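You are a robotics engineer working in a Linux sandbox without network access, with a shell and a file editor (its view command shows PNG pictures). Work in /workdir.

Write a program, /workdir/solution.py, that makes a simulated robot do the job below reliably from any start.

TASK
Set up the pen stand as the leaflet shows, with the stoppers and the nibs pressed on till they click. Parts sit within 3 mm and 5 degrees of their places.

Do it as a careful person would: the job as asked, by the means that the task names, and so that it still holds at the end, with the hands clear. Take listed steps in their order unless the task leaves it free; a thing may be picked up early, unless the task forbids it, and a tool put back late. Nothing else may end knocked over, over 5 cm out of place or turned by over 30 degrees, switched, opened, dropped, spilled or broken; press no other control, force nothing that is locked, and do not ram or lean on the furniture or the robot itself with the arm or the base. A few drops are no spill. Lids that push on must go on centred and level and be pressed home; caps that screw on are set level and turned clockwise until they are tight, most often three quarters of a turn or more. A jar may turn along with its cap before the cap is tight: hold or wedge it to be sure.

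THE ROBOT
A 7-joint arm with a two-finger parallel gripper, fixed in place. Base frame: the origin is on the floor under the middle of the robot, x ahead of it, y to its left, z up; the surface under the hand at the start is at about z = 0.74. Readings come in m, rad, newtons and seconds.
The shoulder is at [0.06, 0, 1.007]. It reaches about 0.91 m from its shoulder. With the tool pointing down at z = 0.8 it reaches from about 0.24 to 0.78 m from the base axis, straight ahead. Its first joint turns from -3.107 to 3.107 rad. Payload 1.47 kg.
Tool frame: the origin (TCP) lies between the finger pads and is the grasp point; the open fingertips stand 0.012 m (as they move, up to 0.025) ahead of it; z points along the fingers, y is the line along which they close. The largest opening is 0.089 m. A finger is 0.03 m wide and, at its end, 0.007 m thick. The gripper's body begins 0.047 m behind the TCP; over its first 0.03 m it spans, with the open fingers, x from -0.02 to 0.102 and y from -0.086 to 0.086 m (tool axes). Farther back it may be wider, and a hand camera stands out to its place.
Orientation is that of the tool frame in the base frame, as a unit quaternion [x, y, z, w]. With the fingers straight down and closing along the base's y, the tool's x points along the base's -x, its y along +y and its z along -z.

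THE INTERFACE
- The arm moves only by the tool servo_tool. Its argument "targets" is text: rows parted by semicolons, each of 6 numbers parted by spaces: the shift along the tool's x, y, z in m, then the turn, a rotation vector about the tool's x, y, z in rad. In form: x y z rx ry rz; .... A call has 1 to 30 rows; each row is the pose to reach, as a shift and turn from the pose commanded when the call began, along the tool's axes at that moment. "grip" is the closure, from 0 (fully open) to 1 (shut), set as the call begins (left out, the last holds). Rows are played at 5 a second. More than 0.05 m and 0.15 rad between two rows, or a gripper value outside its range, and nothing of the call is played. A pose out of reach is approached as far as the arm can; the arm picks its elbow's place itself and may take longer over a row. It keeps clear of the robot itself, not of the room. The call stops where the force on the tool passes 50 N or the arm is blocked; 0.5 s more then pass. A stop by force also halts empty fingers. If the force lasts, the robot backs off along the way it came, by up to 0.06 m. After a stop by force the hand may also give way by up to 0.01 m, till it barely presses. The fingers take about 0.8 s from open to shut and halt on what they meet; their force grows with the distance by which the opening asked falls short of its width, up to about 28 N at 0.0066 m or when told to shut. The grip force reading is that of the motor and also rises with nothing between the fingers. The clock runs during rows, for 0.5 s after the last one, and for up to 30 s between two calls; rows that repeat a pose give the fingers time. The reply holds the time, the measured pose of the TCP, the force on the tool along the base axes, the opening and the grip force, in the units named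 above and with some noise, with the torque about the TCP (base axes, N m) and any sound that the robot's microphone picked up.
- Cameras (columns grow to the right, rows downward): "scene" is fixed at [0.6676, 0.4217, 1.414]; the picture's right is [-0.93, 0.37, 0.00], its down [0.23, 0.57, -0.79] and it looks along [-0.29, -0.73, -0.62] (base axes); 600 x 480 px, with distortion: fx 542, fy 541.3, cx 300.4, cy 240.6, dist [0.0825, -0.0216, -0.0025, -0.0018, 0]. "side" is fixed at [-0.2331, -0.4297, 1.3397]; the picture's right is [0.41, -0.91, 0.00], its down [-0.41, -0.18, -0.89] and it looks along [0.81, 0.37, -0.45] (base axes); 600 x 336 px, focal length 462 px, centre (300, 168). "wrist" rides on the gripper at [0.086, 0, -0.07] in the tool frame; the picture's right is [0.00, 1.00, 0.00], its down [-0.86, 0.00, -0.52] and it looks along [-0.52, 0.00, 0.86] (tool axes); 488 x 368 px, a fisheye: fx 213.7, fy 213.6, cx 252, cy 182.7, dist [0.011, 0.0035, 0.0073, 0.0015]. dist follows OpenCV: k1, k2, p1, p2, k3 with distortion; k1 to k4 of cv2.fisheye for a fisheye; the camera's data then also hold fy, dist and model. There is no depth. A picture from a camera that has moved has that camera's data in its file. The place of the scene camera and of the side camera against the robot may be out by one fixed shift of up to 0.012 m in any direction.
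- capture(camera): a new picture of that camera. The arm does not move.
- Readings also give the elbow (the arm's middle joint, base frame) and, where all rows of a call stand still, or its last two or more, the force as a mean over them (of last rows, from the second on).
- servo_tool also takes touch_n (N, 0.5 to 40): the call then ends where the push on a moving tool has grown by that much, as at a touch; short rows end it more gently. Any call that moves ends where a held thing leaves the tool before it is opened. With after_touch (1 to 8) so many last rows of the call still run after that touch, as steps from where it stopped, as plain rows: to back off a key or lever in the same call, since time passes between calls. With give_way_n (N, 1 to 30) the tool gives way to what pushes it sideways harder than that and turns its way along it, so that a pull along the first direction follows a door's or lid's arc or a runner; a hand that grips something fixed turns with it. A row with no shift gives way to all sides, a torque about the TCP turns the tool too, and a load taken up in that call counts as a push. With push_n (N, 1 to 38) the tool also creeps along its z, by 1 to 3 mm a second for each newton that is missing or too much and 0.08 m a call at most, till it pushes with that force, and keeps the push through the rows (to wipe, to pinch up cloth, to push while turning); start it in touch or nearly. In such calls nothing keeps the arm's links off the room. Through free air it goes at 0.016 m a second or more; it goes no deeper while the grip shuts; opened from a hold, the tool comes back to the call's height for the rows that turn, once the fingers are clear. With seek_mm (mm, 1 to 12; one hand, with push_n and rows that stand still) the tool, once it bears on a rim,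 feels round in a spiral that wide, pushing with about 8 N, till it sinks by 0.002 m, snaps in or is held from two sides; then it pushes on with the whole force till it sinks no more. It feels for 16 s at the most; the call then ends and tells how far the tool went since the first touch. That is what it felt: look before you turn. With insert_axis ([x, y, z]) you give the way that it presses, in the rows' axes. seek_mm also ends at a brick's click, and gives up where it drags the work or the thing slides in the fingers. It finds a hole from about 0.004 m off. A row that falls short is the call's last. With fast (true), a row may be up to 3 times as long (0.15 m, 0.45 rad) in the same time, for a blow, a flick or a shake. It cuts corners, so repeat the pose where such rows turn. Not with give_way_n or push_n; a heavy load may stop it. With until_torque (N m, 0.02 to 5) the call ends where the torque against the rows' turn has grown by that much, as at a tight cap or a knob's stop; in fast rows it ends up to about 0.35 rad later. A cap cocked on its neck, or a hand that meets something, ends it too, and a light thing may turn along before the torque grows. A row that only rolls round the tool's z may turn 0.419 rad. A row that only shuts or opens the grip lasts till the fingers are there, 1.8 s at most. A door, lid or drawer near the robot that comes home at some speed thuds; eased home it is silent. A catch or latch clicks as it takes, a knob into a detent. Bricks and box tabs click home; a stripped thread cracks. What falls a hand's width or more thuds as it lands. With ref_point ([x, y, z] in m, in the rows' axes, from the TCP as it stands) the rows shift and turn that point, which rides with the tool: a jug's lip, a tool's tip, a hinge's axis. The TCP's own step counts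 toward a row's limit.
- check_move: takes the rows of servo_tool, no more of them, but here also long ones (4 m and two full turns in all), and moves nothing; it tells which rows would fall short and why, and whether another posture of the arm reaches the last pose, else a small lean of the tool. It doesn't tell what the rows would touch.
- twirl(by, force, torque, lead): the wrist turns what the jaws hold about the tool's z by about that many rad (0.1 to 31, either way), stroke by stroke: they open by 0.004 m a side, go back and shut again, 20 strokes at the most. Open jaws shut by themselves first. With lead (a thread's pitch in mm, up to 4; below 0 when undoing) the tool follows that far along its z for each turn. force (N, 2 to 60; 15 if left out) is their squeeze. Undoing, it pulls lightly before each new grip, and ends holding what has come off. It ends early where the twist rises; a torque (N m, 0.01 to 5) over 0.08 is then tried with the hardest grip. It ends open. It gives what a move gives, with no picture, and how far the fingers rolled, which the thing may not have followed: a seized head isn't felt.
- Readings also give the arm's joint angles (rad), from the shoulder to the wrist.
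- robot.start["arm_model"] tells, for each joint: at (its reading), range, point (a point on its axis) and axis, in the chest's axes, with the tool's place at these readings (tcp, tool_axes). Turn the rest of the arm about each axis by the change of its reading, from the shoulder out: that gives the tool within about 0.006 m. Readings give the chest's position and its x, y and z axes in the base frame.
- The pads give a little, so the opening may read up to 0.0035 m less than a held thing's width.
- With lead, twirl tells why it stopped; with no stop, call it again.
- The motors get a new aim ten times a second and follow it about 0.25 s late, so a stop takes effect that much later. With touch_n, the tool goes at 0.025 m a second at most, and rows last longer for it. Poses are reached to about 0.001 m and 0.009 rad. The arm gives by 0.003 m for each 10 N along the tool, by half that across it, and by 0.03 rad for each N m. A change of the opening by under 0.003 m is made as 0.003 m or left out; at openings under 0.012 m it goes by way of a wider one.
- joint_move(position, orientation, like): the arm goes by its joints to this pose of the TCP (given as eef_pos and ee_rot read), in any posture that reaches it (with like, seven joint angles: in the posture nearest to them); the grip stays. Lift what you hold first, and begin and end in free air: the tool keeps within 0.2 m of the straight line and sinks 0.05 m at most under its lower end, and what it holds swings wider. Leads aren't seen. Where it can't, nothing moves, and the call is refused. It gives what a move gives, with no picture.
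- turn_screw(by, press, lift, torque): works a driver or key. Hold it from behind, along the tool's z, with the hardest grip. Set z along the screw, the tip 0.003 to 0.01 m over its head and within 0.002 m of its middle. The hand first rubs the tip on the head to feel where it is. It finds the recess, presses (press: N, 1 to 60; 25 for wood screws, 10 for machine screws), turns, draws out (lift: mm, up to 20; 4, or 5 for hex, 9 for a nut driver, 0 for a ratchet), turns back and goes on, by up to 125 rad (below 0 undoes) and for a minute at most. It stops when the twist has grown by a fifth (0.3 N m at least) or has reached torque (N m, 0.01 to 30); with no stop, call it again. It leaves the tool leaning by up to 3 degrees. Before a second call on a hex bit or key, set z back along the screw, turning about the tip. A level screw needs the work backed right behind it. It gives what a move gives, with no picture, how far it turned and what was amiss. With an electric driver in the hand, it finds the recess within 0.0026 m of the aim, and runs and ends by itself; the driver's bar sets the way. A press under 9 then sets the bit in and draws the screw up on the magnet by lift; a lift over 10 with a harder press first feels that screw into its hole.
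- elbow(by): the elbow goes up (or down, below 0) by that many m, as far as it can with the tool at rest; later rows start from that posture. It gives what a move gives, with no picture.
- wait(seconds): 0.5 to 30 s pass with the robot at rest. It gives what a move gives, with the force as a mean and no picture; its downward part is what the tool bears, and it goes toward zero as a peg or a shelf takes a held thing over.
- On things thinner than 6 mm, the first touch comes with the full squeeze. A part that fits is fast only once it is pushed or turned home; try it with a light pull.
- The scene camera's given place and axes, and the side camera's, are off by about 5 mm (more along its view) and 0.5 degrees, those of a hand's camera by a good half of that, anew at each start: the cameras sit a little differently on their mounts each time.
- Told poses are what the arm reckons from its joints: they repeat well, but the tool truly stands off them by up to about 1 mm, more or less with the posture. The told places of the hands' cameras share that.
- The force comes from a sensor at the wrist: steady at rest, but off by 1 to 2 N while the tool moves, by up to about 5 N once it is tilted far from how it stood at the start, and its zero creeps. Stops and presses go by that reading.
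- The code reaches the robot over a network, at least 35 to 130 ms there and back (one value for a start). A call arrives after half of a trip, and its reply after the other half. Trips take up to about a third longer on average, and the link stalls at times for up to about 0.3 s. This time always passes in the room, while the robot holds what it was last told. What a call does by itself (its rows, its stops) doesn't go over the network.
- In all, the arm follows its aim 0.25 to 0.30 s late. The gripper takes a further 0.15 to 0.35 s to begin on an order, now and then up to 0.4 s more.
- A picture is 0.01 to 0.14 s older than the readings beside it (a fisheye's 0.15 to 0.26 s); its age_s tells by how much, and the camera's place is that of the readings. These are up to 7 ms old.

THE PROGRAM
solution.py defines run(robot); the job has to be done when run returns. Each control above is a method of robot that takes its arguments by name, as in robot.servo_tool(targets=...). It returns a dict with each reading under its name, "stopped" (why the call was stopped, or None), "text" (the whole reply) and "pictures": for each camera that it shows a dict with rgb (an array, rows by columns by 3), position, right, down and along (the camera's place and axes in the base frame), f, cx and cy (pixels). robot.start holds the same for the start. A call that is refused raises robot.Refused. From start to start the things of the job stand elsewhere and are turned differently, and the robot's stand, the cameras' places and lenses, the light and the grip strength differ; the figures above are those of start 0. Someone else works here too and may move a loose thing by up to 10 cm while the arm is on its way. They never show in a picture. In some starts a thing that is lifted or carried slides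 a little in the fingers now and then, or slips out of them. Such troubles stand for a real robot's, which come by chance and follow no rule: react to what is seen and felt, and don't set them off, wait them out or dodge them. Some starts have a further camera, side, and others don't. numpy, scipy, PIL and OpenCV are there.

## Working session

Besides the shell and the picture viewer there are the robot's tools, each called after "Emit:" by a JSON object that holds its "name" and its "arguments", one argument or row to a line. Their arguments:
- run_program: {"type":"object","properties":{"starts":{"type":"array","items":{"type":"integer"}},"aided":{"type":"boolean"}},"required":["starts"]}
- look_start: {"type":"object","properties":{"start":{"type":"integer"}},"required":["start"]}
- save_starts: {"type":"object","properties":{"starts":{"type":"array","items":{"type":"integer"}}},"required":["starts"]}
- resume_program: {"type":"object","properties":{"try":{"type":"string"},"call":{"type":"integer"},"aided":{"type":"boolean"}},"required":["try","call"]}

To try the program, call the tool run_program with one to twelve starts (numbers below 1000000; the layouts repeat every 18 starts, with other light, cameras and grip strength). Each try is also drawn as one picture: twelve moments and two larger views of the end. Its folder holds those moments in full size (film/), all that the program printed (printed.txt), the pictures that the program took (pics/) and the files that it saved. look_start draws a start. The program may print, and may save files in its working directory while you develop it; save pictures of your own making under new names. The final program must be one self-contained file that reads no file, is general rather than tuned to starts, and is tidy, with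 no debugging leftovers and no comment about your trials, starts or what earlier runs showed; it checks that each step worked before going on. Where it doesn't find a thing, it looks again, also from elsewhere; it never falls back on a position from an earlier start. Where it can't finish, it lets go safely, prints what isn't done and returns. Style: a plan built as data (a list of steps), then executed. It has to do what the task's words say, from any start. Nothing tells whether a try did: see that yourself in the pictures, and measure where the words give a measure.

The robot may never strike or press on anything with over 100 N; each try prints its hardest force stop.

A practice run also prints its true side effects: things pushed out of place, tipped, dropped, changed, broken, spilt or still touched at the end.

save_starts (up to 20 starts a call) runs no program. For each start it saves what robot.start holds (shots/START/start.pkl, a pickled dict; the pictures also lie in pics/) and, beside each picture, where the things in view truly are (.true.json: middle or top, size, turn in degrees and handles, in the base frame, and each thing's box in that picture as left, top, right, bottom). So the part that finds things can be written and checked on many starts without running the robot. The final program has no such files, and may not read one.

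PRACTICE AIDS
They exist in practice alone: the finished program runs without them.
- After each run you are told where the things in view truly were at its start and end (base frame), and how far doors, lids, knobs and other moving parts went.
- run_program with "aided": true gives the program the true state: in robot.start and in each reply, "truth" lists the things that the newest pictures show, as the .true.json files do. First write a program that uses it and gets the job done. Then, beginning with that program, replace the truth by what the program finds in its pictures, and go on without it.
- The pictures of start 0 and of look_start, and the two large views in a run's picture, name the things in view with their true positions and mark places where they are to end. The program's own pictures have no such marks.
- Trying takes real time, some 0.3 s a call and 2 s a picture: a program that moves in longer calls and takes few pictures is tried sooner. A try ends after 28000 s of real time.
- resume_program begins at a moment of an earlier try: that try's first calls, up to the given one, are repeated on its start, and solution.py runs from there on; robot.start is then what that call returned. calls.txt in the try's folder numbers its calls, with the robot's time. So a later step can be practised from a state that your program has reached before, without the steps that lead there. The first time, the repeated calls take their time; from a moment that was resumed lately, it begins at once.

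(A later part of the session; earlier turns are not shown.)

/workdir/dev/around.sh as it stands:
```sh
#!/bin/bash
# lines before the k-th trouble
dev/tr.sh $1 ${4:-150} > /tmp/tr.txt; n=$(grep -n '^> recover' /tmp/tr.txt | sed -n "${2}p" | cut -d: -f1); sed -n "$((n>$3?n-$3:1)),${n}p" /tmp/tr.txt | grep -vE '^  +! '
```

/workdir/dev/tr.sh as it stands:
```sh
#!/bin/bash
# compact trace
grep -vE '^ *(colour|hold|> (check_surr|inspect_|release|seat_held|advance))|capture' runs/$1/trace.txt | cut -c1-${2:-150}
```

View /workdir/runs/024_start111/film.png

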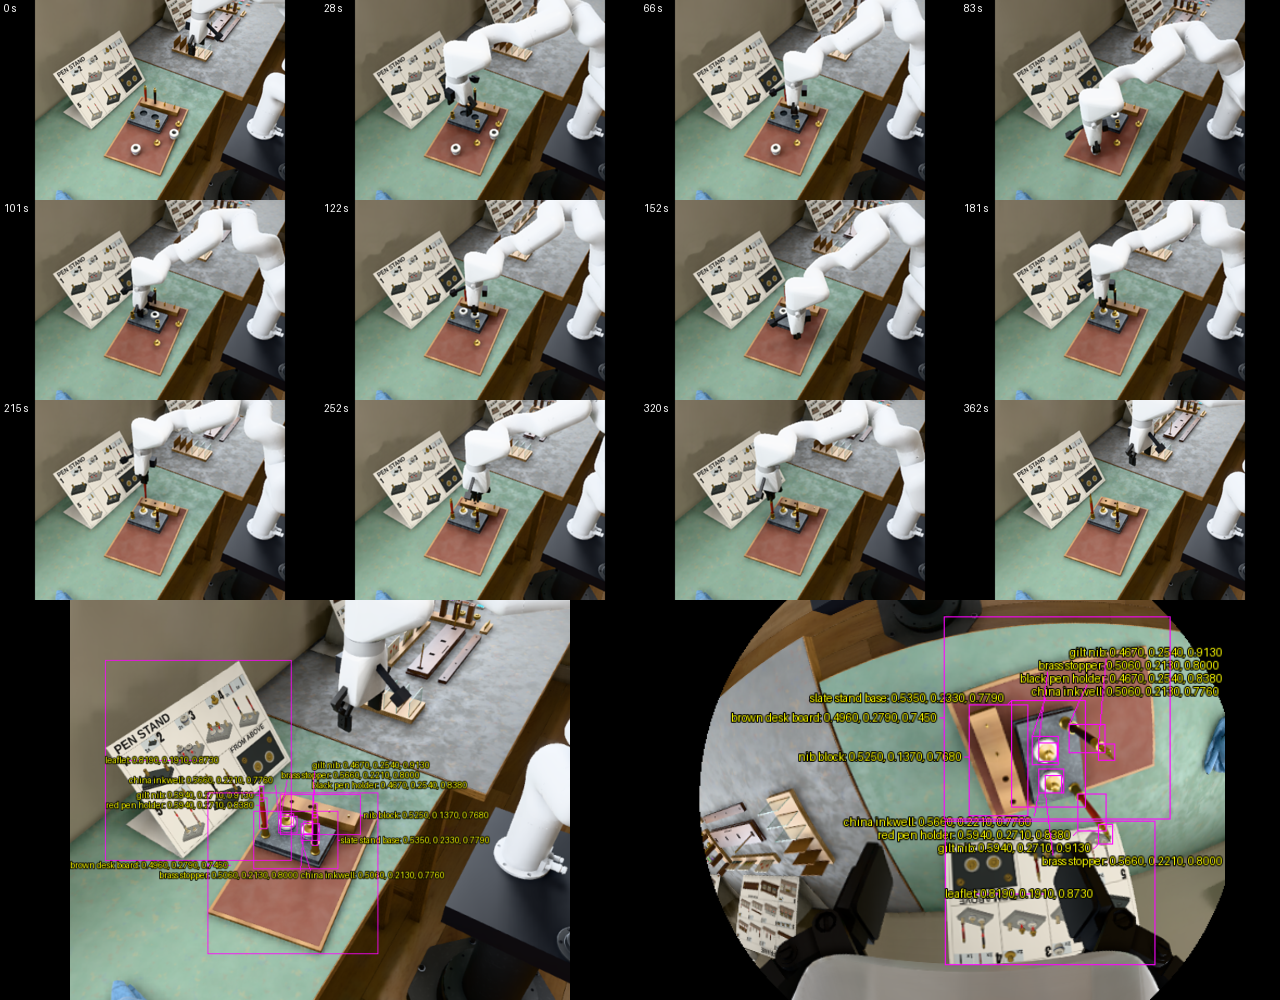

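Emit:
{"name": "run_program", "arguments": {
  "starts": [142,143,144,145,146,147,148,149,150,151,152,153],
  "aided": true
}}

```text
start 142: the program ran to its end; ended at 962 s after 455 calls; force stops 0; side effects: ps nib1 on the floor; picture: runs/025_start142/film.png
truly, at the start (base frame, m): slate stand base middle [0.648, 0.178, 0.779], turned -86.0 degrees; china inkwell middle [0.624, 0.321, 0.766], turned 71.0 degrees; black pen holder middle [0.653, 0.033, 0.82], turned 94.0 degrees; china inkwell middle [0.766, 0.3, 0.76], turned -85.0 degrees; red pen holder middle [0.703, 0.036, 0.82], turned 94.0 degrees; brass stopper middle [0.486, -0.038, 0.755], turned -90.0 degrees; gilt nib middle [0.553, 0.026, 0.799], turned -86.0 degrees; brass stopper middle [0.515, 0.119, 0.764], turned -161.0 degrees; gilt nib middle [0.603, 0.029, 0.799], turned -86.0 degrees
truly, at the end (base frame, m): slate stand base middle [0.648, 0.178, 0.779], turned -86.0 degrees; china inkwell middle [0.629, 0.206, 0.776], turned 62.0 degrees; black pen holder middle [0.673, 0.244, 0.838], turned 103.0 degrees; china inkwell middle [0.634, 0.147, 0.776], turned 6.0 degrees; red pen holder middle [0.682, 0.116, 0.838], turned 99.0 degrees; brass stopper middle [0.634, 0.147, 0.8], turned 121.0 degrees; gilt nib middle [0.673, 0.244, 0.913], turned -86.0 degrees; brass stopper middle [0.629, 0.206, 0.8], turned -154.0 degrees; gilt nib middle [0.801, 0.062, 0.004], turned -114.0 degrees; nib block middle [0.628, 0.031, 0.768], turned -86.0 degrees; brown desk board middle [0.613, 0.176, 0.745], turned -86.0 degrees
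Looking again: the nib does not go into its place
Looking again: the nib is no longer between the fingers
Looking again: the nib is no longer between the fingers
Looking again: there is no clear way for the hand
Looking again: the nib is not where it was
Looking again: no nib is in sight
Looking again: the nib is not where it was
Looking again: no nib is in sight
Not done: right nib

start 143: the program ran to its end; ended at 431 s after 267 calls; force stops 0; side effects: none; picture: runs/025_start143/film.png
truly, at the start (base frame, m): slate stand base middle [0.69, 0.273, 0.778], turned 180.0 degrees; china inkwell middle [0.446, 0.321, 0.761], turned 75.0 degrees; black pen holder middle [0.655, 0.098, 0.82], turned 94.0 degrees; china inkwell middle [0.68, 0.387, 0.766], turned 94.0 degrees; red pen holder middle [0.705, 0.101, 0.82], turned 94.0 degrees; brass stopper middle [0.699, 0.176, 0.764], turned 66.0 degrees; gilt nib middle [0.555, 0.091, 0.799], turned -86.0 degrees; brass stopper middle [0.559, 0.296, 0.764], turned 2.0 degrees; gilt nib middle [0.605, 0.094, 0.799], turned -86.0 degrees; nib block middle [0.63, 0.096, 0.768], turned -86.0 degrees; brown desk board middle [0.615, 0.24, 0.745], turned -86.0 degrees
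truly, at the end (base frame, m): slate stand base middle [0.69, 0.273, 0.778], turned 180.0 degrees; china inkwell middle [0.66, 0.289, 0.776], turned 157.0 degrees; black pen holder middle [0.756, 0.242, 0.836], turned 105.0 degrees; china inkwell middle [0.72, 0.289, 0.775], turned 88.0 degrees; red pen holder middle [0.627, 0.243, 0.839], turned 104.0 degrees; brass stopper middle [0.721, 0.289, 0.798], turned 71.0 degrees; gilt nib middle [0.629, 0.244, 0.913], turned 179.0 degrees; brass stopper middle [0.66, 0.289, 0.8], turned -2.0 degrees; gilt nib middle [0.757, 0.242, 0.911], turned -179.0 degrees; nib block middle [0.63, 0.096, 0.768], turned -86.0 degrees; brown desk board middle [0.615, 0.24, 0.745], turned -86.0 degrees
The pen stand is set up.

start 144: the program ran to its end; ended at 398 s after 232 calls; force stops 0; side effects: none; picture: runs/025_start144/film.png
truly, at the start (base frame, m): slate stand base middle [0.592, -0.114, 0.779], turned 132.0 degrees; china inkwell middle [0.717, -0.08, 0.766], turned 95.0 degrees; black pen holder middle [0.453, -0.23, 0.82], turned 48.0 degrees; china inkwell middle [0.427, -0.035, 0.766], turned 60.0 degrees; red pen holder middle [0.49, -0.263, 0.82], turned 48.0 degrees; brass stopper middle [0.573, -0.245, 0.764], turned -41.0 degrees; gilt nib middle [0.379, -0.163, 0.799], turned -132.0 degrees; brass stopper middle [0.504, 0.003, 0.764], turned 4.0 degrees; gilt nib middle [0.416, -0.196, 0.799], turned -132.0 degrees; nib block middle [0.434, -0.213, 0.768], turned -132.0 degrees; brown desk board middle [0.528, -0.102, 0.745], turned -132.0 degrees; leaflet middle [0.741, -0.335, 0.873], turned -124.0 degrees
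truly, at the end (base frame, m): slate stand base middle [0.592, -0.115, 0.779], turned 132.0 degrees; china inkwell middle [0.624, -0.126, 0.776], turned 89.0 degrees; black pen holder middle [0.613, -0.182, 0.838], turned 62.0 degrees; china inkwell middle [0.583, -0.082, 0.776], turned 59.0 degrees; red pen holder middle [0.527, -0.087, 0.838], turned 67.0 degrees; brass stopper middle [0.624, -0.126, 0.8], turned -28.0 degrees; gilt nib middle [0.527, -0.087, 0.913], turned 132.0 degrees; brass stopper middle [0.583, -0.082, 0.8], turned -1.0 degrees; gilt nib middle [0.613, -0.182, 0.913], turned 135.0 degrees; brown desk board middle [0.528, -0.102, 0.745], turned -132.0 degrees; nib block middle [0.434, -0.213, 0.768], turned -132.0 degrees
The pen stand is set up.

start 145: the program ran to its end; ended at 471 s after 278 calls; force stops 0; side effects: none; picture: runs/025_start145/film.png
truly, at the start (base frame, m): slate stand base middle [0.66, 0.152, 0.779], turned 90.0 degrees; china inkwell middle [0.659, 0.279, 0.766], turned -174.0 degrees; black pen holder middle [0.647, 0.031, 0.82], turned 90.0 degrees; china inkwell middle [0.736, 0.304, 0.766], turned -48.0 degrees; red pen holder middle [0.697, 0.031, 0.82], turned 90.0 degrees; brass stopper middle [0.451, 0.336, 0.752], turned 71.0 degrees; gilt nib middle [0.547, 0.031, 0.799], turned -90.0 degrees; brass stopper middle [0.513, 0.153, 0.764], turned -179.0 degrees; gilt nib middle [0.597, 0.031, 0.799], turned -90.0 degrees; brown desk board middle [0.617, 0.176, 0.745], turned -90.0 degrees; nib block middle [0.622, 0.031, 0.768], turned -90.0 degrees
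truly, at the end (base frame, m): slate stand base middle [0.66, 0.152, 0.779], turned 90.0 degrees; china inkwell middle [0.675, 0.122, 0.776], turned 172.0 degrees; black pen holder middle [0.63, 0.088, 0.838], turned 95.0 degrees; china inkwell middle [0.675, 0.183, 0.776], turned -33.0 degrees; red pen holder middle [0.63, 0.216, 0.838], turned 105.0 degrees; brass stopper middle [0.675, 0.183, 0.8], turned -178.0 degrees; gilt nib middle [0.63, 0.216, 0.913], turned 90.0 degrees; brass stopper middle [0.675, 0.122, 0.8], turned 173.0 degrees; gilt nib middle [0.63, 0.088, 0.913], turned 90.0 degrees; nib block middle [0.622, 0.031, 0.768], turned -90.0 degrees; brown desk board middle [0.617, 0.176, 0.745], turned -90.0 degrees
The pen stand is set up.

start 146: the program ran to its end; ended at 453 s after 271 calls; force stops 0; side effects: none; picture: runs/025_start146/film.png
truly, at the start (base frame, m): slate stand base middle [0.636, 0.315, 0.779], turned -89.0 degrees; china inkwell middle [0.773, 0.442, 0.76], turned 85.0 degrees; black pen holder middle [0.634, 0.17, 0.82], turned 91.0 degrees; china inkwell middle [0.641, 0.463, 0.766], turned 80.0 degrees; red pen holder middle [0.684, 0.171, 0.82], turned 91.0 degrees; brass stopper middle [0.475, 0.279, 0.764], turned 149.0 degrees; gilt nib middle [0.534, 0.168, 0.799], turned -89.0 degrees; brass stopper middle [0.531, 0.334, 0.764], turned 121.0 degrees; gilt nib middle [0.584, 0.169, 0.799], turned -89.0 degrees; clear pane middle [0.605, -0.345, 0.777], turned -90.0 degrees; clear pane middle [0.647, -0.345, 0.777], turned -90.0 degrees; clear pane middle [0.689, -0.345, 0.777], turned -90.0 degrees; nib block middle [0.609, 0.17, 0.768], turned -89.0 degrees
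truly, at the end (base frame, m): slate stand base middle [0.636, 0.315, 0.779], turned -89.0 degrees; china inkwell middle [0.62, 0.285, 0.776], turned -162.0 degrees; black pen holder middle [0.664, 0.38, 0.838], turned -104.0 degrees; china inkwell middle [0.619, 0.345, 0.776], turned 71.0 degrees; red pen holder middle [0.667, 0.252, 0.838], turned 97.0 degrees; brass stopper middle [0.62, 0.285, 0.8], turned 136.0 degrees; gilt nib middle [0.667, 0.252, 0.913], turned -89.0 degrees; brass stopper middle [0.619, 0.345, 0.8], turned 116.0 degrees; gilt nib middle [0.664, 0.38, 0.913], turned -90.0 degrees; nib block middle [0.609, 0.17, 0.768], turned -89.0 degrees; brown desk board middle [0.601, 0.315, 0.745], turned -89.0 degrees
The pen stand is set up.

start 147: the program ran to its end; ended at 363 s after 218 calls; force stops 0; side effects: none; picture: runs/025_start147/film.png
truly, at the start (base frame, m): slate stand base middle [0.535, 0.233, 0.779], turned 7.0 degrees; china inkwell middle [0.382, 0.253, 0.766], turned -73.0 degrees; black pen holder middle [0.55, 0.141, 0.82], turned 100.0 degrees; china inkwell middle [0.483, 0.407, 0.766], turned -45.0 degrees; red pen holder middle [0.599, 0.149, 0.82], turned 100.0 degrees; brass stopper middle [0.396, 0.186, 0.764], turned -90.0 degrees; gilt nib middle [0.452, 0.124, 0.799], turned -80.0 degrees; brass stopper middle [0.426, 0.328, 0.764], turned -28.0 degrees; gilt nib middle [0.501, 0.133, 0.799], turned -80.0 degrees; brown desk board middle [0.496, 0.279, 0.745], turned -80.0 degrees; nib block middle [0.526, 0.137, 0.768], turned -80.0 degrees; leaflet middle [0.819, 0.191, 0.873], turned -94.0 degrees
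truly, at the end (base frame, m): slate stand base middle [0.535, 0.233, 0.779], turned 7.0 degrees; china inkwell middle [0.507, 0.213, 0.776], turned -85.0 degrees; black pen holder middle [0.467, 0.254, 0.838], turned 116.0 degrees; china inkwell middle [0.566, 0.22, 0.776], turned -84.0 degrees; red pen holder middle [0.594, 0.27, 0.838], turned 112.0 degrees; brass stopper middle [0.507, 0.213, 0.8], turned -92.0 degrees; gilt nib middle [0.594, 0.27, 0.913], turned 7.0 degrees; brass stopper middle [0.566, 0.22, 0.8], turned -51.0 degrees; gilt nib middle [0.467, 0.254, 0.913], turned 6.0 degrees; nib block middle [0.526, 0.137, 0.768], turned -80.0 degrees; brown desk board middle [0.496, 0.279, 0.745], turned -80.0 degrees; leaflet middle [0.819, 0.191, 0.873], turned -94.0 degrees
The pen stand is set up.

start 148: the program ran to its end; ended at 496 s after 277 calls; force stops 0; side effects: none; picture: runs/025_start148/film.png
truly, at the start (base frame, m): slate stand base middle [0.643, 0.1, 0.779], turned 91.0 degrees; china inkwell middle [0.775, 0.048, 0.76], turned 126.0 degrees; black pen holder middle [0.639, -0.022, 0.82], turned 90.0 degrees; china inkwell middle [0.498, 0.255, 0.766], turned 145.0 degrees; red pen holder middle [0.689, -0.022, 0.82], turned 90.0 degrees; brass stopper middle [0.595, 0.279, 0.764], turned -13.0 degrees; gilt nib middle [0.539, -0.022, 0.799], turned -90.0 degrees; brass stopper middle [0.529, 0.135, 0.764], turned 100.0 degrees; gilt nib middle [0.589, -0.022, 0.799], turned -90.0 degrees; nib block middle [0.614, -0.022, 0.768], turned -90.0 degrees; brown desk board middle [0.609, 0.123, 0.745], turned -90.0 degrees
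truly, at the end (base frame, m): slate stand base middle [0.643, 0.1, 0.779], turned 91.0 degrees; china inkwell middle [0.658, 0.129, 0.776], turned -98.0 degrees; black pen holder middle [0.613, 0.035, 0.838], turned 90.0 degrees; china inkwell middle [0.659, 0.07, 0.776], turned 119.0 degrees; red pen holder middle [0.612, 0.163, 0.838], turned 105.0 degrees; brass stopper middle [0.658, 0.129, 0.8], turned -53.0 degrees; gilt nib middle [0.612, 0.163, 0.913], turned 91.0 degrees; brass stopper middle [0.659, 0.07, 0.8], turned 88.0 degrees; gilt nib middle [0.613, 0.035, 0.913], turned 90.0 degrees; brown desk board middle [0.609, 0.123, 0.745], turned -90.0 degrees; nib block middle [0.614, -0.022, 0.768], turned -90.0 degrees
Looking again: the stopper is not where it was
The pen stand is set up.

start 149: the program ran to its end; ended at 381 s after 236 calls; force stops 0; side effects: none; picture: runs/025_start149/film.png
truly, at the start (base frame, m): slate stand base middle [0.633, 0.28, 0.779], turned -62.0 degrees; china inkwell middle [0.491, 0.19, 0.766], turned 170.0 degrees; black pen holder middle [0.658, 0.051, 0.82], turned 97.0 degrees; china inkwell middle [0.497, 0.315, 0.766], turned 55.0 degrees; red pen holder middle [0.707, 0.057, 0.82], turned 97.0 degrees; brass stopper middle [0.506, 0.039, 0.764], turned 5.0 degrees; gilt nib middle [0.558, 0.04, 0.799], turned -83.0 degrees; brass stopper middle [0.557, 0.139, 0.764], turned -101.0 degrees; gilt nib middle [0.608, 0.045, 0.799], turned -83.0 degrees; brown desk board middle [0.611, 0.192, 0.745], turned -83.0 degrees
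truly, at the end (base frame, m): slate stand base middle [0.633, 0.28, 0.779], turned -62.0 degrees; china inkwell middle [0.632, 0.245, 0.776], turned 123.0 degrees; black pen holder middle [0.63, 0.35, 0.838], turned 122.0 degrees; china inkwell middle [0.605, 0.299, 0.776], turned 49.0 degrees; red pen holder middle [0.689, 0.237, 0.838], turned 113.0 degrees; brass stopper middle [0.632, 0.245, 0.8], turned 23.0 degrees; gilt nib middle [0.689, 0.237, 0.913], turned -61.0 degrees; brass stopper middle [0.605, 0.299, 0.8], turned -85.0 degrees; gilt nib middle [0.63, 0.35, 0.913], turned -62.0 degrees; nib block middle [0.633, 0.048, 0.768], turned -83.0 degrees; brown desk board middle [0.611, 0.192, 0.745], turned -83.0 degrees
The pen stand is set up.

start 150: the program ran to its end; ended at 509 s after 285 calls; force stops 0; side effects: none; picture: runs/025_start150/film.png
truly, at the start (base frame, m): slate stand base middle [0.625, -0.122, 0.779], turned -144.0 degrees; china inkwell middle [0.44, 0.026, 0.76], turned -139.0 degrees; black pen holder middle [0.492, -0.198, 0.82], turned 47.0 degrees; china inkwell middle [0.72, -0.018, 0.766], turned 47.0 degrees; red pen holder middle [0.529, -0.232, 0.82], turned 47.0 degrees; brass stopper middle [0.782, -0.052, 0.756], turned 140.0 degrees; gilt nib middle [0.419, -0.13, 0.799], turned -133.0 degrees; brass stopper middle [0.539, -0.028, 0.764], turned 78.0 degrees; gilt nib middle [0.455, -0.164, 0.799], turned -133.0 degrees; nib block middle [0.474, -0.181, 0.768], turned -133.0 degrees; brown desk board middle [0.568, -0.071, 0.745], turned -133.0 degrees; leaflet middle [0.818, -0.218, 0.873], turned -129.0 degrees
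truly, at the end (base frame, m): slate stand base middle [0.625, -0.122, 0.779], turned -144.0 degrees; china inkwell middle [0.591, -0.127, 0.776], turned -14.0 degrees; black pen holder middle [0.694, -0.109, 0.838], turned 62.0 degrees; china inkwell middle [0.639, -0.092, 0.776], turned 37.0 degrees; red pen holder middle [0.591, -0.184, 0.838], turned 56.0 degrees; brass stopper middle [0.591, -0.127, 0.8], turned -27.0 degrees; gilt nib middle [0.591, -0.184, 0.913], turned -143.0 degrees; brass stopper middle [0.639, -0.092, 0.8], turned 70.0 degrees; gilt nib middle [0.694, -0.109, 0.913], turned -143.0 degrees; brown desk board middle [0.568, -0.071, 0.745], turned -133.0 degrees; nib block middle [0.474, -0.181, 0.768], turned -133.0 degrees
Looking again: the stopper did not stay as it was put down
The pen stand is set up.

start 151: the program ran to its end; ended at 631 s after 340 calls; force stops 0; side effects: none; picture: runs/025_start151/film.png
truly, at the start (base frame, m): slate stand base middle [0.634, 0.353, 0.779], turned -82.0 degrees; china inkwell middle [0.762, 0.308, 0.761], turned 93.0 degrees; black pen holder middle [0.649, 0.209, 0.82], turned 98.0 degrees; china inkwell middle [0.75, 0.485, 0.761], turned -66.0 degrees; red pen holder middle [0.698, 0.216, 0.82], turned 98.0 degrees; brass stopper middle [0.609, 0.504, 0.764], turned -161.0 degrees; gilt nib middle [0.55, 0.195, 0.799], turned -82.0 degrees; brass stopper middle [0.522, 0.315, 0.764], turned -76.0 degrees; gilt nib middle [0.599, 0.202, 0.799], turned -82.0 degrees; nib block middle [0.624, 0.206, 0.768], turned -82.0 degrees
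truly, at the end (base frame, m): slate stand base middle [0.634, 0.353, 0.779], turned -82.0 degrees; china inkwell middle [0.613, 0.381, 0.776], turned -171.0 degrees; black pen holder middle [0.654, 0.421, 0.838], turned 112.0 degrees; china inkwell middle [0.622, 0.322, 0.776], turned -87.0 degrees; red pen holder middle [0.672, 0.294, 0.838], turned 103.0 degrees; brass stopper middle [0.622, 0.322, 0.8], turned -174.0 degrees; gilt nib middle [0.672, 0.294, 0.913], turned -81.0 degrees; brass stopper middle [0.613, 0.381, 0.8], turned -74.0 degrees; gilt nib middle [0.654, 0.421, 0.913], turned -81.0 degrees; nib block middle [0.624, 0.206, 0.768], turned -82.0 degrees; brown desk board middle [0.599, 0.349, 0.745], turned -82.0 degrees
Looking again: the inkwell did not stay as it was put down
The pen stand is set up.

start 152: the program ran to its end; ended at 601 s after 320 calls; force stops 0; side effects: none; picture: runs/025_start152/film.png
truly, at the start (base frame, m): slate stand base middle [0.611, 0.213, 0.779], turned -91.0 degrees; china inkwell middle [0.59, 0.338, 0.766], turned 166.0 degrees; black pen holder middle [0.604, 0.068, 0.82], turned 89.0 degrees; china inkwell middle [0.687, 0.346, 0.766], turned -174.0 degrees; red pen holder middle [0.654, 0.067, 0.82], turned 89.0 degrees; brass stopper middle [0.416, 0.359, 0.751], turned 24.0 degrees; gilt nib middle [0.504, 0.07, 0.799], turned -91.0 degrees; brass stopper middle [0.475, 0.155, 0.764], turned -19.0 degrees; gilt nib middle [0.554, 0.069, 0.799], turned -91.0 degrees; brown desk board middle [0.576, 0.214, 0.745], turned -91.0 degrees
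truly, at the end (base frame, m): slate stand base middle [0.611, 0.213, 0.779], turned -91.0 degrees; china inkwell middle [0.594, 0.243, 0.776], turned 154.0 degrees; black pen holder middle [0.641, 0.276, 0.838], turned 104.0 degrees; china inkwell middle [0.593, 0.183, 0.776], turned -168.0 degrees; red pen holder middle [0.64, 0.148, 0.838], turned 99.0 degrees; brass stopper middle [0.593, 0.183, 0.8], turned 82.0 degrees; gilt nib middle [0.64, 0.148, 0.913], turned -92.0 degrees; brass stopper middle [0.594, 0.243, 0.8], turned -19.0 degrees; gilt nib middle [0.641, 0.276, 0.913], turned -91.0 degrees; nib block middle [0.579, 0.068, 0.768], turned -91.0 degrees; brown desk board middle [0.576, 0.214, 0.745], turned -91.0 degrees
Looking again: the inkwell is not where it was
Looking again: the inkwell is not where it was
Looking again: the inkwell is not where it was
The pen stand is set up.

start 153: the program ran to its end; ended at 488 s after 269 calls; force stops 0; side effects: none; picture: runs/025_start153/film.png
truly, at the start (base frame, m): slate stand base middle [0.652, 0.111, 0.779], turned -179.0 degrees; china inkwell middle [0.446, 0.227, 0.76], turned 105.0 degrees; black pen holder middle [0.653, 0.002, 0.82], turned 92.0 degrees; china inkwell middle [0.598, 0.316, 0.766], turned 18.0 degrees; red pen holder middle [0.703, 0.004, 0.82], turned 92.0 degrees; brass stopper middle [0.502, 0.142, 0.764], turned -51.0 degrees; gilt nib middle [0.553, -0.001, 0.799], turned -88.0 degrees; brass stopper middle [0.621, 0.234, 0.764], turned 27.0 degrees; gilt nib middle [0.603, 0.001, 0.799], turned -88.0 degrees; clear pane middle [0.605, -0.495, 0.777], turned -90.0 degrees; clear pane middle [0.647, -0.495, 0.777], turned -90.0 degrees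; clear pane middle [0.689, -0.495, 0.777], turned -90.0 degrees
truly, at the end (base frame, m): slate stand base middle [0.653, 0.111, 0.779], turned -179.0 degrees; china inkwell middle [0.622, 0.127, 0.776], turned -161.0 degrees; black pen holder middle [0.717, 0.082, 0.838], turned 96.0 degrees; china inkwell middle [0.682, 0.127, 0.776], turned -2.0 degrees; red pen holder middle [0.589, 0.081, 0.838], turned 100.0 degrees; brass stopper middle [0.622, 0.127, 0.8], turned -62.0 degrees; gilt nib middle [0.589, 0.081, 0.913], turned -179.0 degrees; brass stopper middle [0.682, 0.127, 0.8], turned 18.0 degrees; gilt nib middle [0.717, 0.082, 0.913], turned -179.0 degrees; nib block middle [0.628, 0.002, 0.768], turned -88.0 degrees; brown desk board middle [0.619, 0.146, 0.745], turned -88.0 degrees
Looking again: the stopper is no longer between the fingers
The pen stand is set up.
```

```bash
cd /workdir && dev/around.sh 025_start142 1 75 170
```

```text
  refit 0.88 moved(-0.2 -0.1 -0.0) nib@(603.1 28.9 799.0) t0.0 h-85 [err(0.1 -0.1 -0.0) t0 y-86]
  confirm 0.80 
  #216 t357 r3  (603.1 28.7 834.6) lean0 j(-0.3 0.1 0.8 -0.4) F(0.2 -0.2 -0.1) gap20.1 gf0  
  #217 t359 r7 touch_n=4 (603.0 28.9 809.6) lean0 j(-0.3 0.2 0.8 -0.4) F(0.1 -0.1 -0.1) gap20.1 gf0  
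  #218 t360 r1 grip=1 (603.0 28.7 809.6) lean0 j(-0.3 0.2 0.8 -0.4) F(0.2 -0.2 -0.1) gap8.1 gf28  
  #219 t362 r6  (602.9 29.7 854.4) lean0 j(-0.3 0.1 0.9 -0.4) F(0.2 -0.1 -0.1) gap8.1 gf28  
  = True
  > line_up left nib (672.8 243.4 924.2)t180 cpu423
   #221 t367 r23  (672.0 242.8 970.4) lean1 j(-0.2 0.1 1.4 -0.0) F(0.1 -0.2 0.1) gap8.1 gf27  
    refit 0.84 moved(0.5 -0.6 -0.0) base@(648.3 177.4 752.9) t0.1 h-86
    refit 0.73 moved(0.0 0.1 0.0) black holder@(673.5 243.3 838.5) t0.1 h-86 [err(0.5 -0.7 0.5) t0 y103]
    confirm 0.66 
   #223 t370 r7 touch_n=2 (673.0 242.8 943.4) lean0 j(-0.2 0.1 1.3 -0.0) F(0.4 -0.3 0.2) gap8.1 gf28  
    confirm 0.68 e0.73 black holder@(673.3 243.3 838.5) t0.1 h-86 [err(0.3 -0.7 0.5) t0 y103]
   = (673.2 243.1 924.2)t180
  > insert left nib (673.2 243.1 924.2)t180 cpu432
   #225 t371 r2  (673.8 243.7 944.1) lean1 j(-0.2 0.1 1.3 -0.0) F(0.0 -0.2 -0.1) gap8.1 gf28  
   #226 t372 r2  (673.4 242.8 943.5) lean0 j(-0.2 0.1 1.3 -0.0) F(0.2 -0.3 0.1) gap8.1 gf28  
   #227 t374 r10 touch_n=2 (673.4 242.9 932.3) lean0 j(-0.2 0.1 1.3 -0.0) F(0.1 -0.4 0.5) gap8.1 gf28 stopped in row 6: the force on the tool changed by as much as was as
   #228 t375 r2  (672.4 243.1 942.1) lean1 j(-0.2 0.1 1.3 -0.0) F(0.4 -0.1 -0.1) gap8.1 gf28  
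   #229 t376 r2  (675.8 243.7 942.8) lean0 j(-0.2 0.1 1.3 -0.0) F(0.3 -0.2 -0.1) gap8.1 gf28  
   #230 t377 r2  (674.3 243.8 942.7) lean0 j(-0.2 0.1 1.4 -0.0) F(0.3 -0.3 0.0) gap8.1 gf28  
   #231 t378 r2  (674.6 243.0 942.5) lean1 j(-0.2 0.1 1.3 -0.0) F(0.2 -0.4 0.0) gap8.1 gf28  
   #232 t380 r10 touch_n=2 (675.6 244.0 932.2) lean1 j(-0.2 0.1 1.3 -0.0) F(0.4 -0.3 0.6) gap8.1 gf28 stopped in row 6: the force on the tool changed by as much as was as
   #233 t381 r2  (676.1 243.6 942.6) lean0 j(-0.2 0.1 1.3 -0.0) F(0.2 -0.1 0.1) gap8.1 gf28  
   #234 t382 r2  (671.1 242.8 942.7) lean0 j(-0.2 0.1 1.3 -0.0) F(0.4 -0.3 -0.3) gap8.1 gf28  
   #235 t383 r2  (671.2 242.6 942.7) lean1 j(-0.2 0.1 1.3 -0.0) F(0.2 -0.4 0.0) gap8.1 gf29  
   #236 t384 r10 touch_n=2 (671.5 242.7 932.3) lean1 j(-0.2 0.1 1.3 -0.0) F(0.3 -0.2 0.8) gap8.1 gf28 stopped in row 6: the force on the tool changed by as much as was as
   #237 t386 r2  (671.4 242.8 942.0) lean0 j(-0.2 0.1 1.3 -0.0) F(0.2 -0.2 0.0) gap8.1 gf28  
   #238 t386 r2  (673.2 245.1 942.8) lean1 j(-0.2 0.1 1.3 -0.0) F(0.3 -0.3 -0.1) gap8.1 gf28  
   #239 t388 r10 touch_n=2 (673.9 245.2 932.4) lean0 j(-0.2 0.1 1.3 -0.0) F(0.1 -0.2 0.7) gap8.1 gf28 stopped in row 6: the force on the tool changed by as much as was as
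   #240 t389 r2  (673.4 244.6 941.9) lean1 j(-0.2 0.1 1.3 -0.0) F(0.4 -0.3 0.1) gap8.1 gf28  
   #241 t390 r2  (674.0 242.3 943.1) lean0 j(-0.2 0.1 1.3 -0.0) F(0.2 -0.1 0.2) gap8.1 gf28  
   #242 t391 r2  (675.2 241.6 942.5) lean0 j(-0.2 0.1 1.3 -0.0) F(0.3 0.1 0.1) gap8.1 gf28  
   #243 t392 r2  (674.2 241.8 942.7) lean1 j(-0.2 0.1 1.3 -0.0) F(0.3 -0.3 -0.2) gap8.1 gf28  
   #244 t394 r10 touch_n=2 (674.6 242.6 932.3) lean0 j(-0.2 0.1 1.3 -0.0) F(0.4 -0.3 0.5) gap8.1 gf28 stopped in row 6: the force on the tool changed by as much as was as
   #245 t395 r2  (673.9 242.2 941.8) lean0 j(-0.2 0.1 1.3 -0.0) F(0.1 0.1 -0.1) gap8.1 gf28  
   #246 t396 r2  (672.8 243.9 942.8) lean0 j(-0.2 0.1 1.3 -0.0) F(0.3 -0.2 0.0) gap8.1 gf28  
   #247 t397 r2  (672.0 244.4 943.1) lean1 j(-0.2 0.1 1.3 -0.0) F(0.2 0.3 -0.1) gap8.1 gf28  
   #248 t399 r10 touch_n=2 (671.7 244.3 932.3) lean0 j(-0.2 0.1 1.3 -0.0) F(0.5 -0.2 0.7) gap8.1 gf28 stopped in row 6: the force on the tool changed by as much as was as
   #249 t400 r2  (671.6 244.1 942.1) lean0 j(-0.2 0.1 1.3 -0.0) F(0.5 -0.2 -0.1) gap8.1 gf28  
   #250 t401 r2  (672.7 241.8 942.6) lean0 j(-0.2 0.1 1.3 -0.0) F(0.1 -0.4 0.1) gap8.1 gf28  
   #251 t402 r2  (672.7 241.9 942.6) lean0 j(-0.2 0.1 1.3 -0.0) F(0.2 -0.3 0.1) gap8.1 gf28  
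   #252 t403 r2  (673.6 241.1 942.9) lean0 j(-0.2 0.1 1.3 -0.0) F(0.3 -0.1 0.0) gap8.1 gf28  
   #253 t404 r10 touch_n=2 (673.2 240.9 932.4) lean0 j(-0.2 0.1 1.3 -0.0) F(0.5 -0.2 0.5) gap8.1 gf28 stopped in row 6: the force on the tool changed by as much as was as
   #254 t405 r2  (672.9 240.9 941.9) lean0 j(-0.2 0.1 1.3 -0.0) F(0.3 -0.3 0.0) gap8.1 gf28  
   #255 t406 r2  (675.4 245.8 942.7) lean0 j(-0.2 0.1 1.3 -0.0) F(0.0 -0.5 0.0) gap8.1 gf28  
   #256 t408 r10 touch_n=2 (675.8 245.8 932.3) lean0 j(-0.2 0.1 1.3 -0.0) F(0.2 -0.2 0.6) gap8.1 gf27 stopped in row 6: the force on the tool changed by as much as was as
   #257 t409 r2  (675.1 245.5 942.5) lean0 j(-0.2 0.1 1.3 -0.0) F(0.3 -0.1 -0.1) gap8.1 gf28  
   #258 t410 r2  (676.7 242.5 942.6) lean0 j(-0.2 0.1 1.3 -0.0) F(0.2 -0.1 0.1) gap8.1 gf28  
   #259 t412 r10 touch_n=2 (676.7 242.8 932.4) lean0 j(-0.2 0.1 1.3 -0.0) F(0.1 -0.5 0.5) gap8.1 gf28 stopped in row 6: the force on the tool changed by as much as was as
   #260 t413 r2  (676.4 243.1 942.0) lean0 j(-0.2 0.1 1.4 -0.0) F(0.2 -0.2 0.1) gap8.1 gf28  
   #261 t414 r2  (670.2 243.0 943.2) lean0 j(-0.2 0.1 1.3 -0.0) F(0.4 -0.4 0.2) gap8.1 gf28  
   #262 t415 r2  (669.4 243.7 942.0) lean1 j(-0.2 0.1 1.3 -0.0) F(0.4 -0.2 0.1) gap8.1 gf28  
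   #263 t416 r2  (671.0 243.8 942.9) lean0 j(-0.2 0.1 1.3 -0.0) F(0.4 -0.1 0.1) gap8.1 gf28  
   #264 t418 r10 touch_n=2 (670.4 244.2 932.2) lean0 j(-0.2 0.1 1.3 -0.0) F(0.4 -0.4 0.9) gap8.1 gf28 stopped in row 6: the force on the tool changed by as much as was as
   #265 t419 r2  (670.1 243.8 942.1) lean0 j(-0.2 0.1 1.3 -0.0) F(0.3 -0.3 0.0) gap8.1 gf28  
   #266 t420 r2  (671.6 240.9 943.5) lean0 j(-0.2 0.1 1.3 -0.0) F(0.3 -0.2 -0.1) gap8.1 gf28  
   #267 t421 r2  (670.8 240.3 942.5) lean0 j(-0.2 0.1 1.3 -0.0) F(0.4 -0.3 -0.1) gap8.1 gf28  
   #268 t422 r2  (671.3 241.2 942.5) lean0 j(-0.2 0.1 1.3 -0.0) F(0.3 -0.4 0.0) gap8.1 gf27  
   #269 t424 r10 touch_n=2 (671.4 241.6 932.1) lean0 j(-0.2 0.1 1.3 -0.0) F(0.2 -0.2 0.9) gap8.1 gf28 stopped in row 6: the force on the tool changed by as much as was as
   #270 t424 r2  (671.0 241.4 942.0) lean1 j(-0.2 0.1 1.3 -0.0) F(0.2 -0.1 0.1) gap8.1 gf28  
   #271 t426 r2  (672.2 245.4 942.9) lean1 j(-0.2 0.1 1.3 -0.0) F(0.3 -0.4 0.0) gap8.1 gf28  
   #272 t426 r2  (671.7 246.5 942.9) lean0 j(-0.2 0.1 1.3 -0.0) F(0.2 -0.3 0.2) gap8.1 gf28  
   #273 t427 r2  (672.9 246.1 943.1) lean1 j(-0.2 0.1 1.3 -0.0) F(0.1 -0.3 -0.1) gap8.1 gf28  
   #274 t429 r10 touch_n=2 (672.0 246.5 932.3) lean1 j(-0.2 0.1 1.3 -0.0) F(0.4 -0.1 1.1) gap8.1 gf28 stopped in row 6: the force on the tool changed by as much as was as
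   #275 t430 r2  (672.1 246.1 943.1) lean0 j(-0.2 0.1 1.3 -0.0) F(0.4 -0.4 0.7) gap8.1 gf28  
   #276 t431 r2  (674.5 240.7 941.8) lean0 j(-0.2 0.1 1.3 -0.0) F(0.4 -0.2 0.2) gap8.1 gf28  
   #277 t432 r2  (674.2 239.4 943.3) lean1 j(-0.2 0.1 1.3 -0.0) F(0.2 -0.4 0.0) gap8.1 gf28  
   #278 t433 r2  (674.9 240.6 941.7) lean0 j(-0.2 0.1 1.3 -0.0) F(0.2 -0.1 0.0) gap8.1 gf28  
   #279 t435 r9 touch_n=2 (674.1 240.8 932.1) lean0 j(-0.2 0.1 1.3 -0.0) F(0.1 0.0 0.6) gap8.1 gf28 stopped in row 6: the force on the tool changed by as much as was aske
   #280 t436 r2  (674.0 240.4 943.5) lean1 j(-0.2 0.1 1.3 -0.0) F(0.1 -0.3 0.2) gap8.1 gf28  
 !  the nib does not go into its place
> recover  cpu488
```

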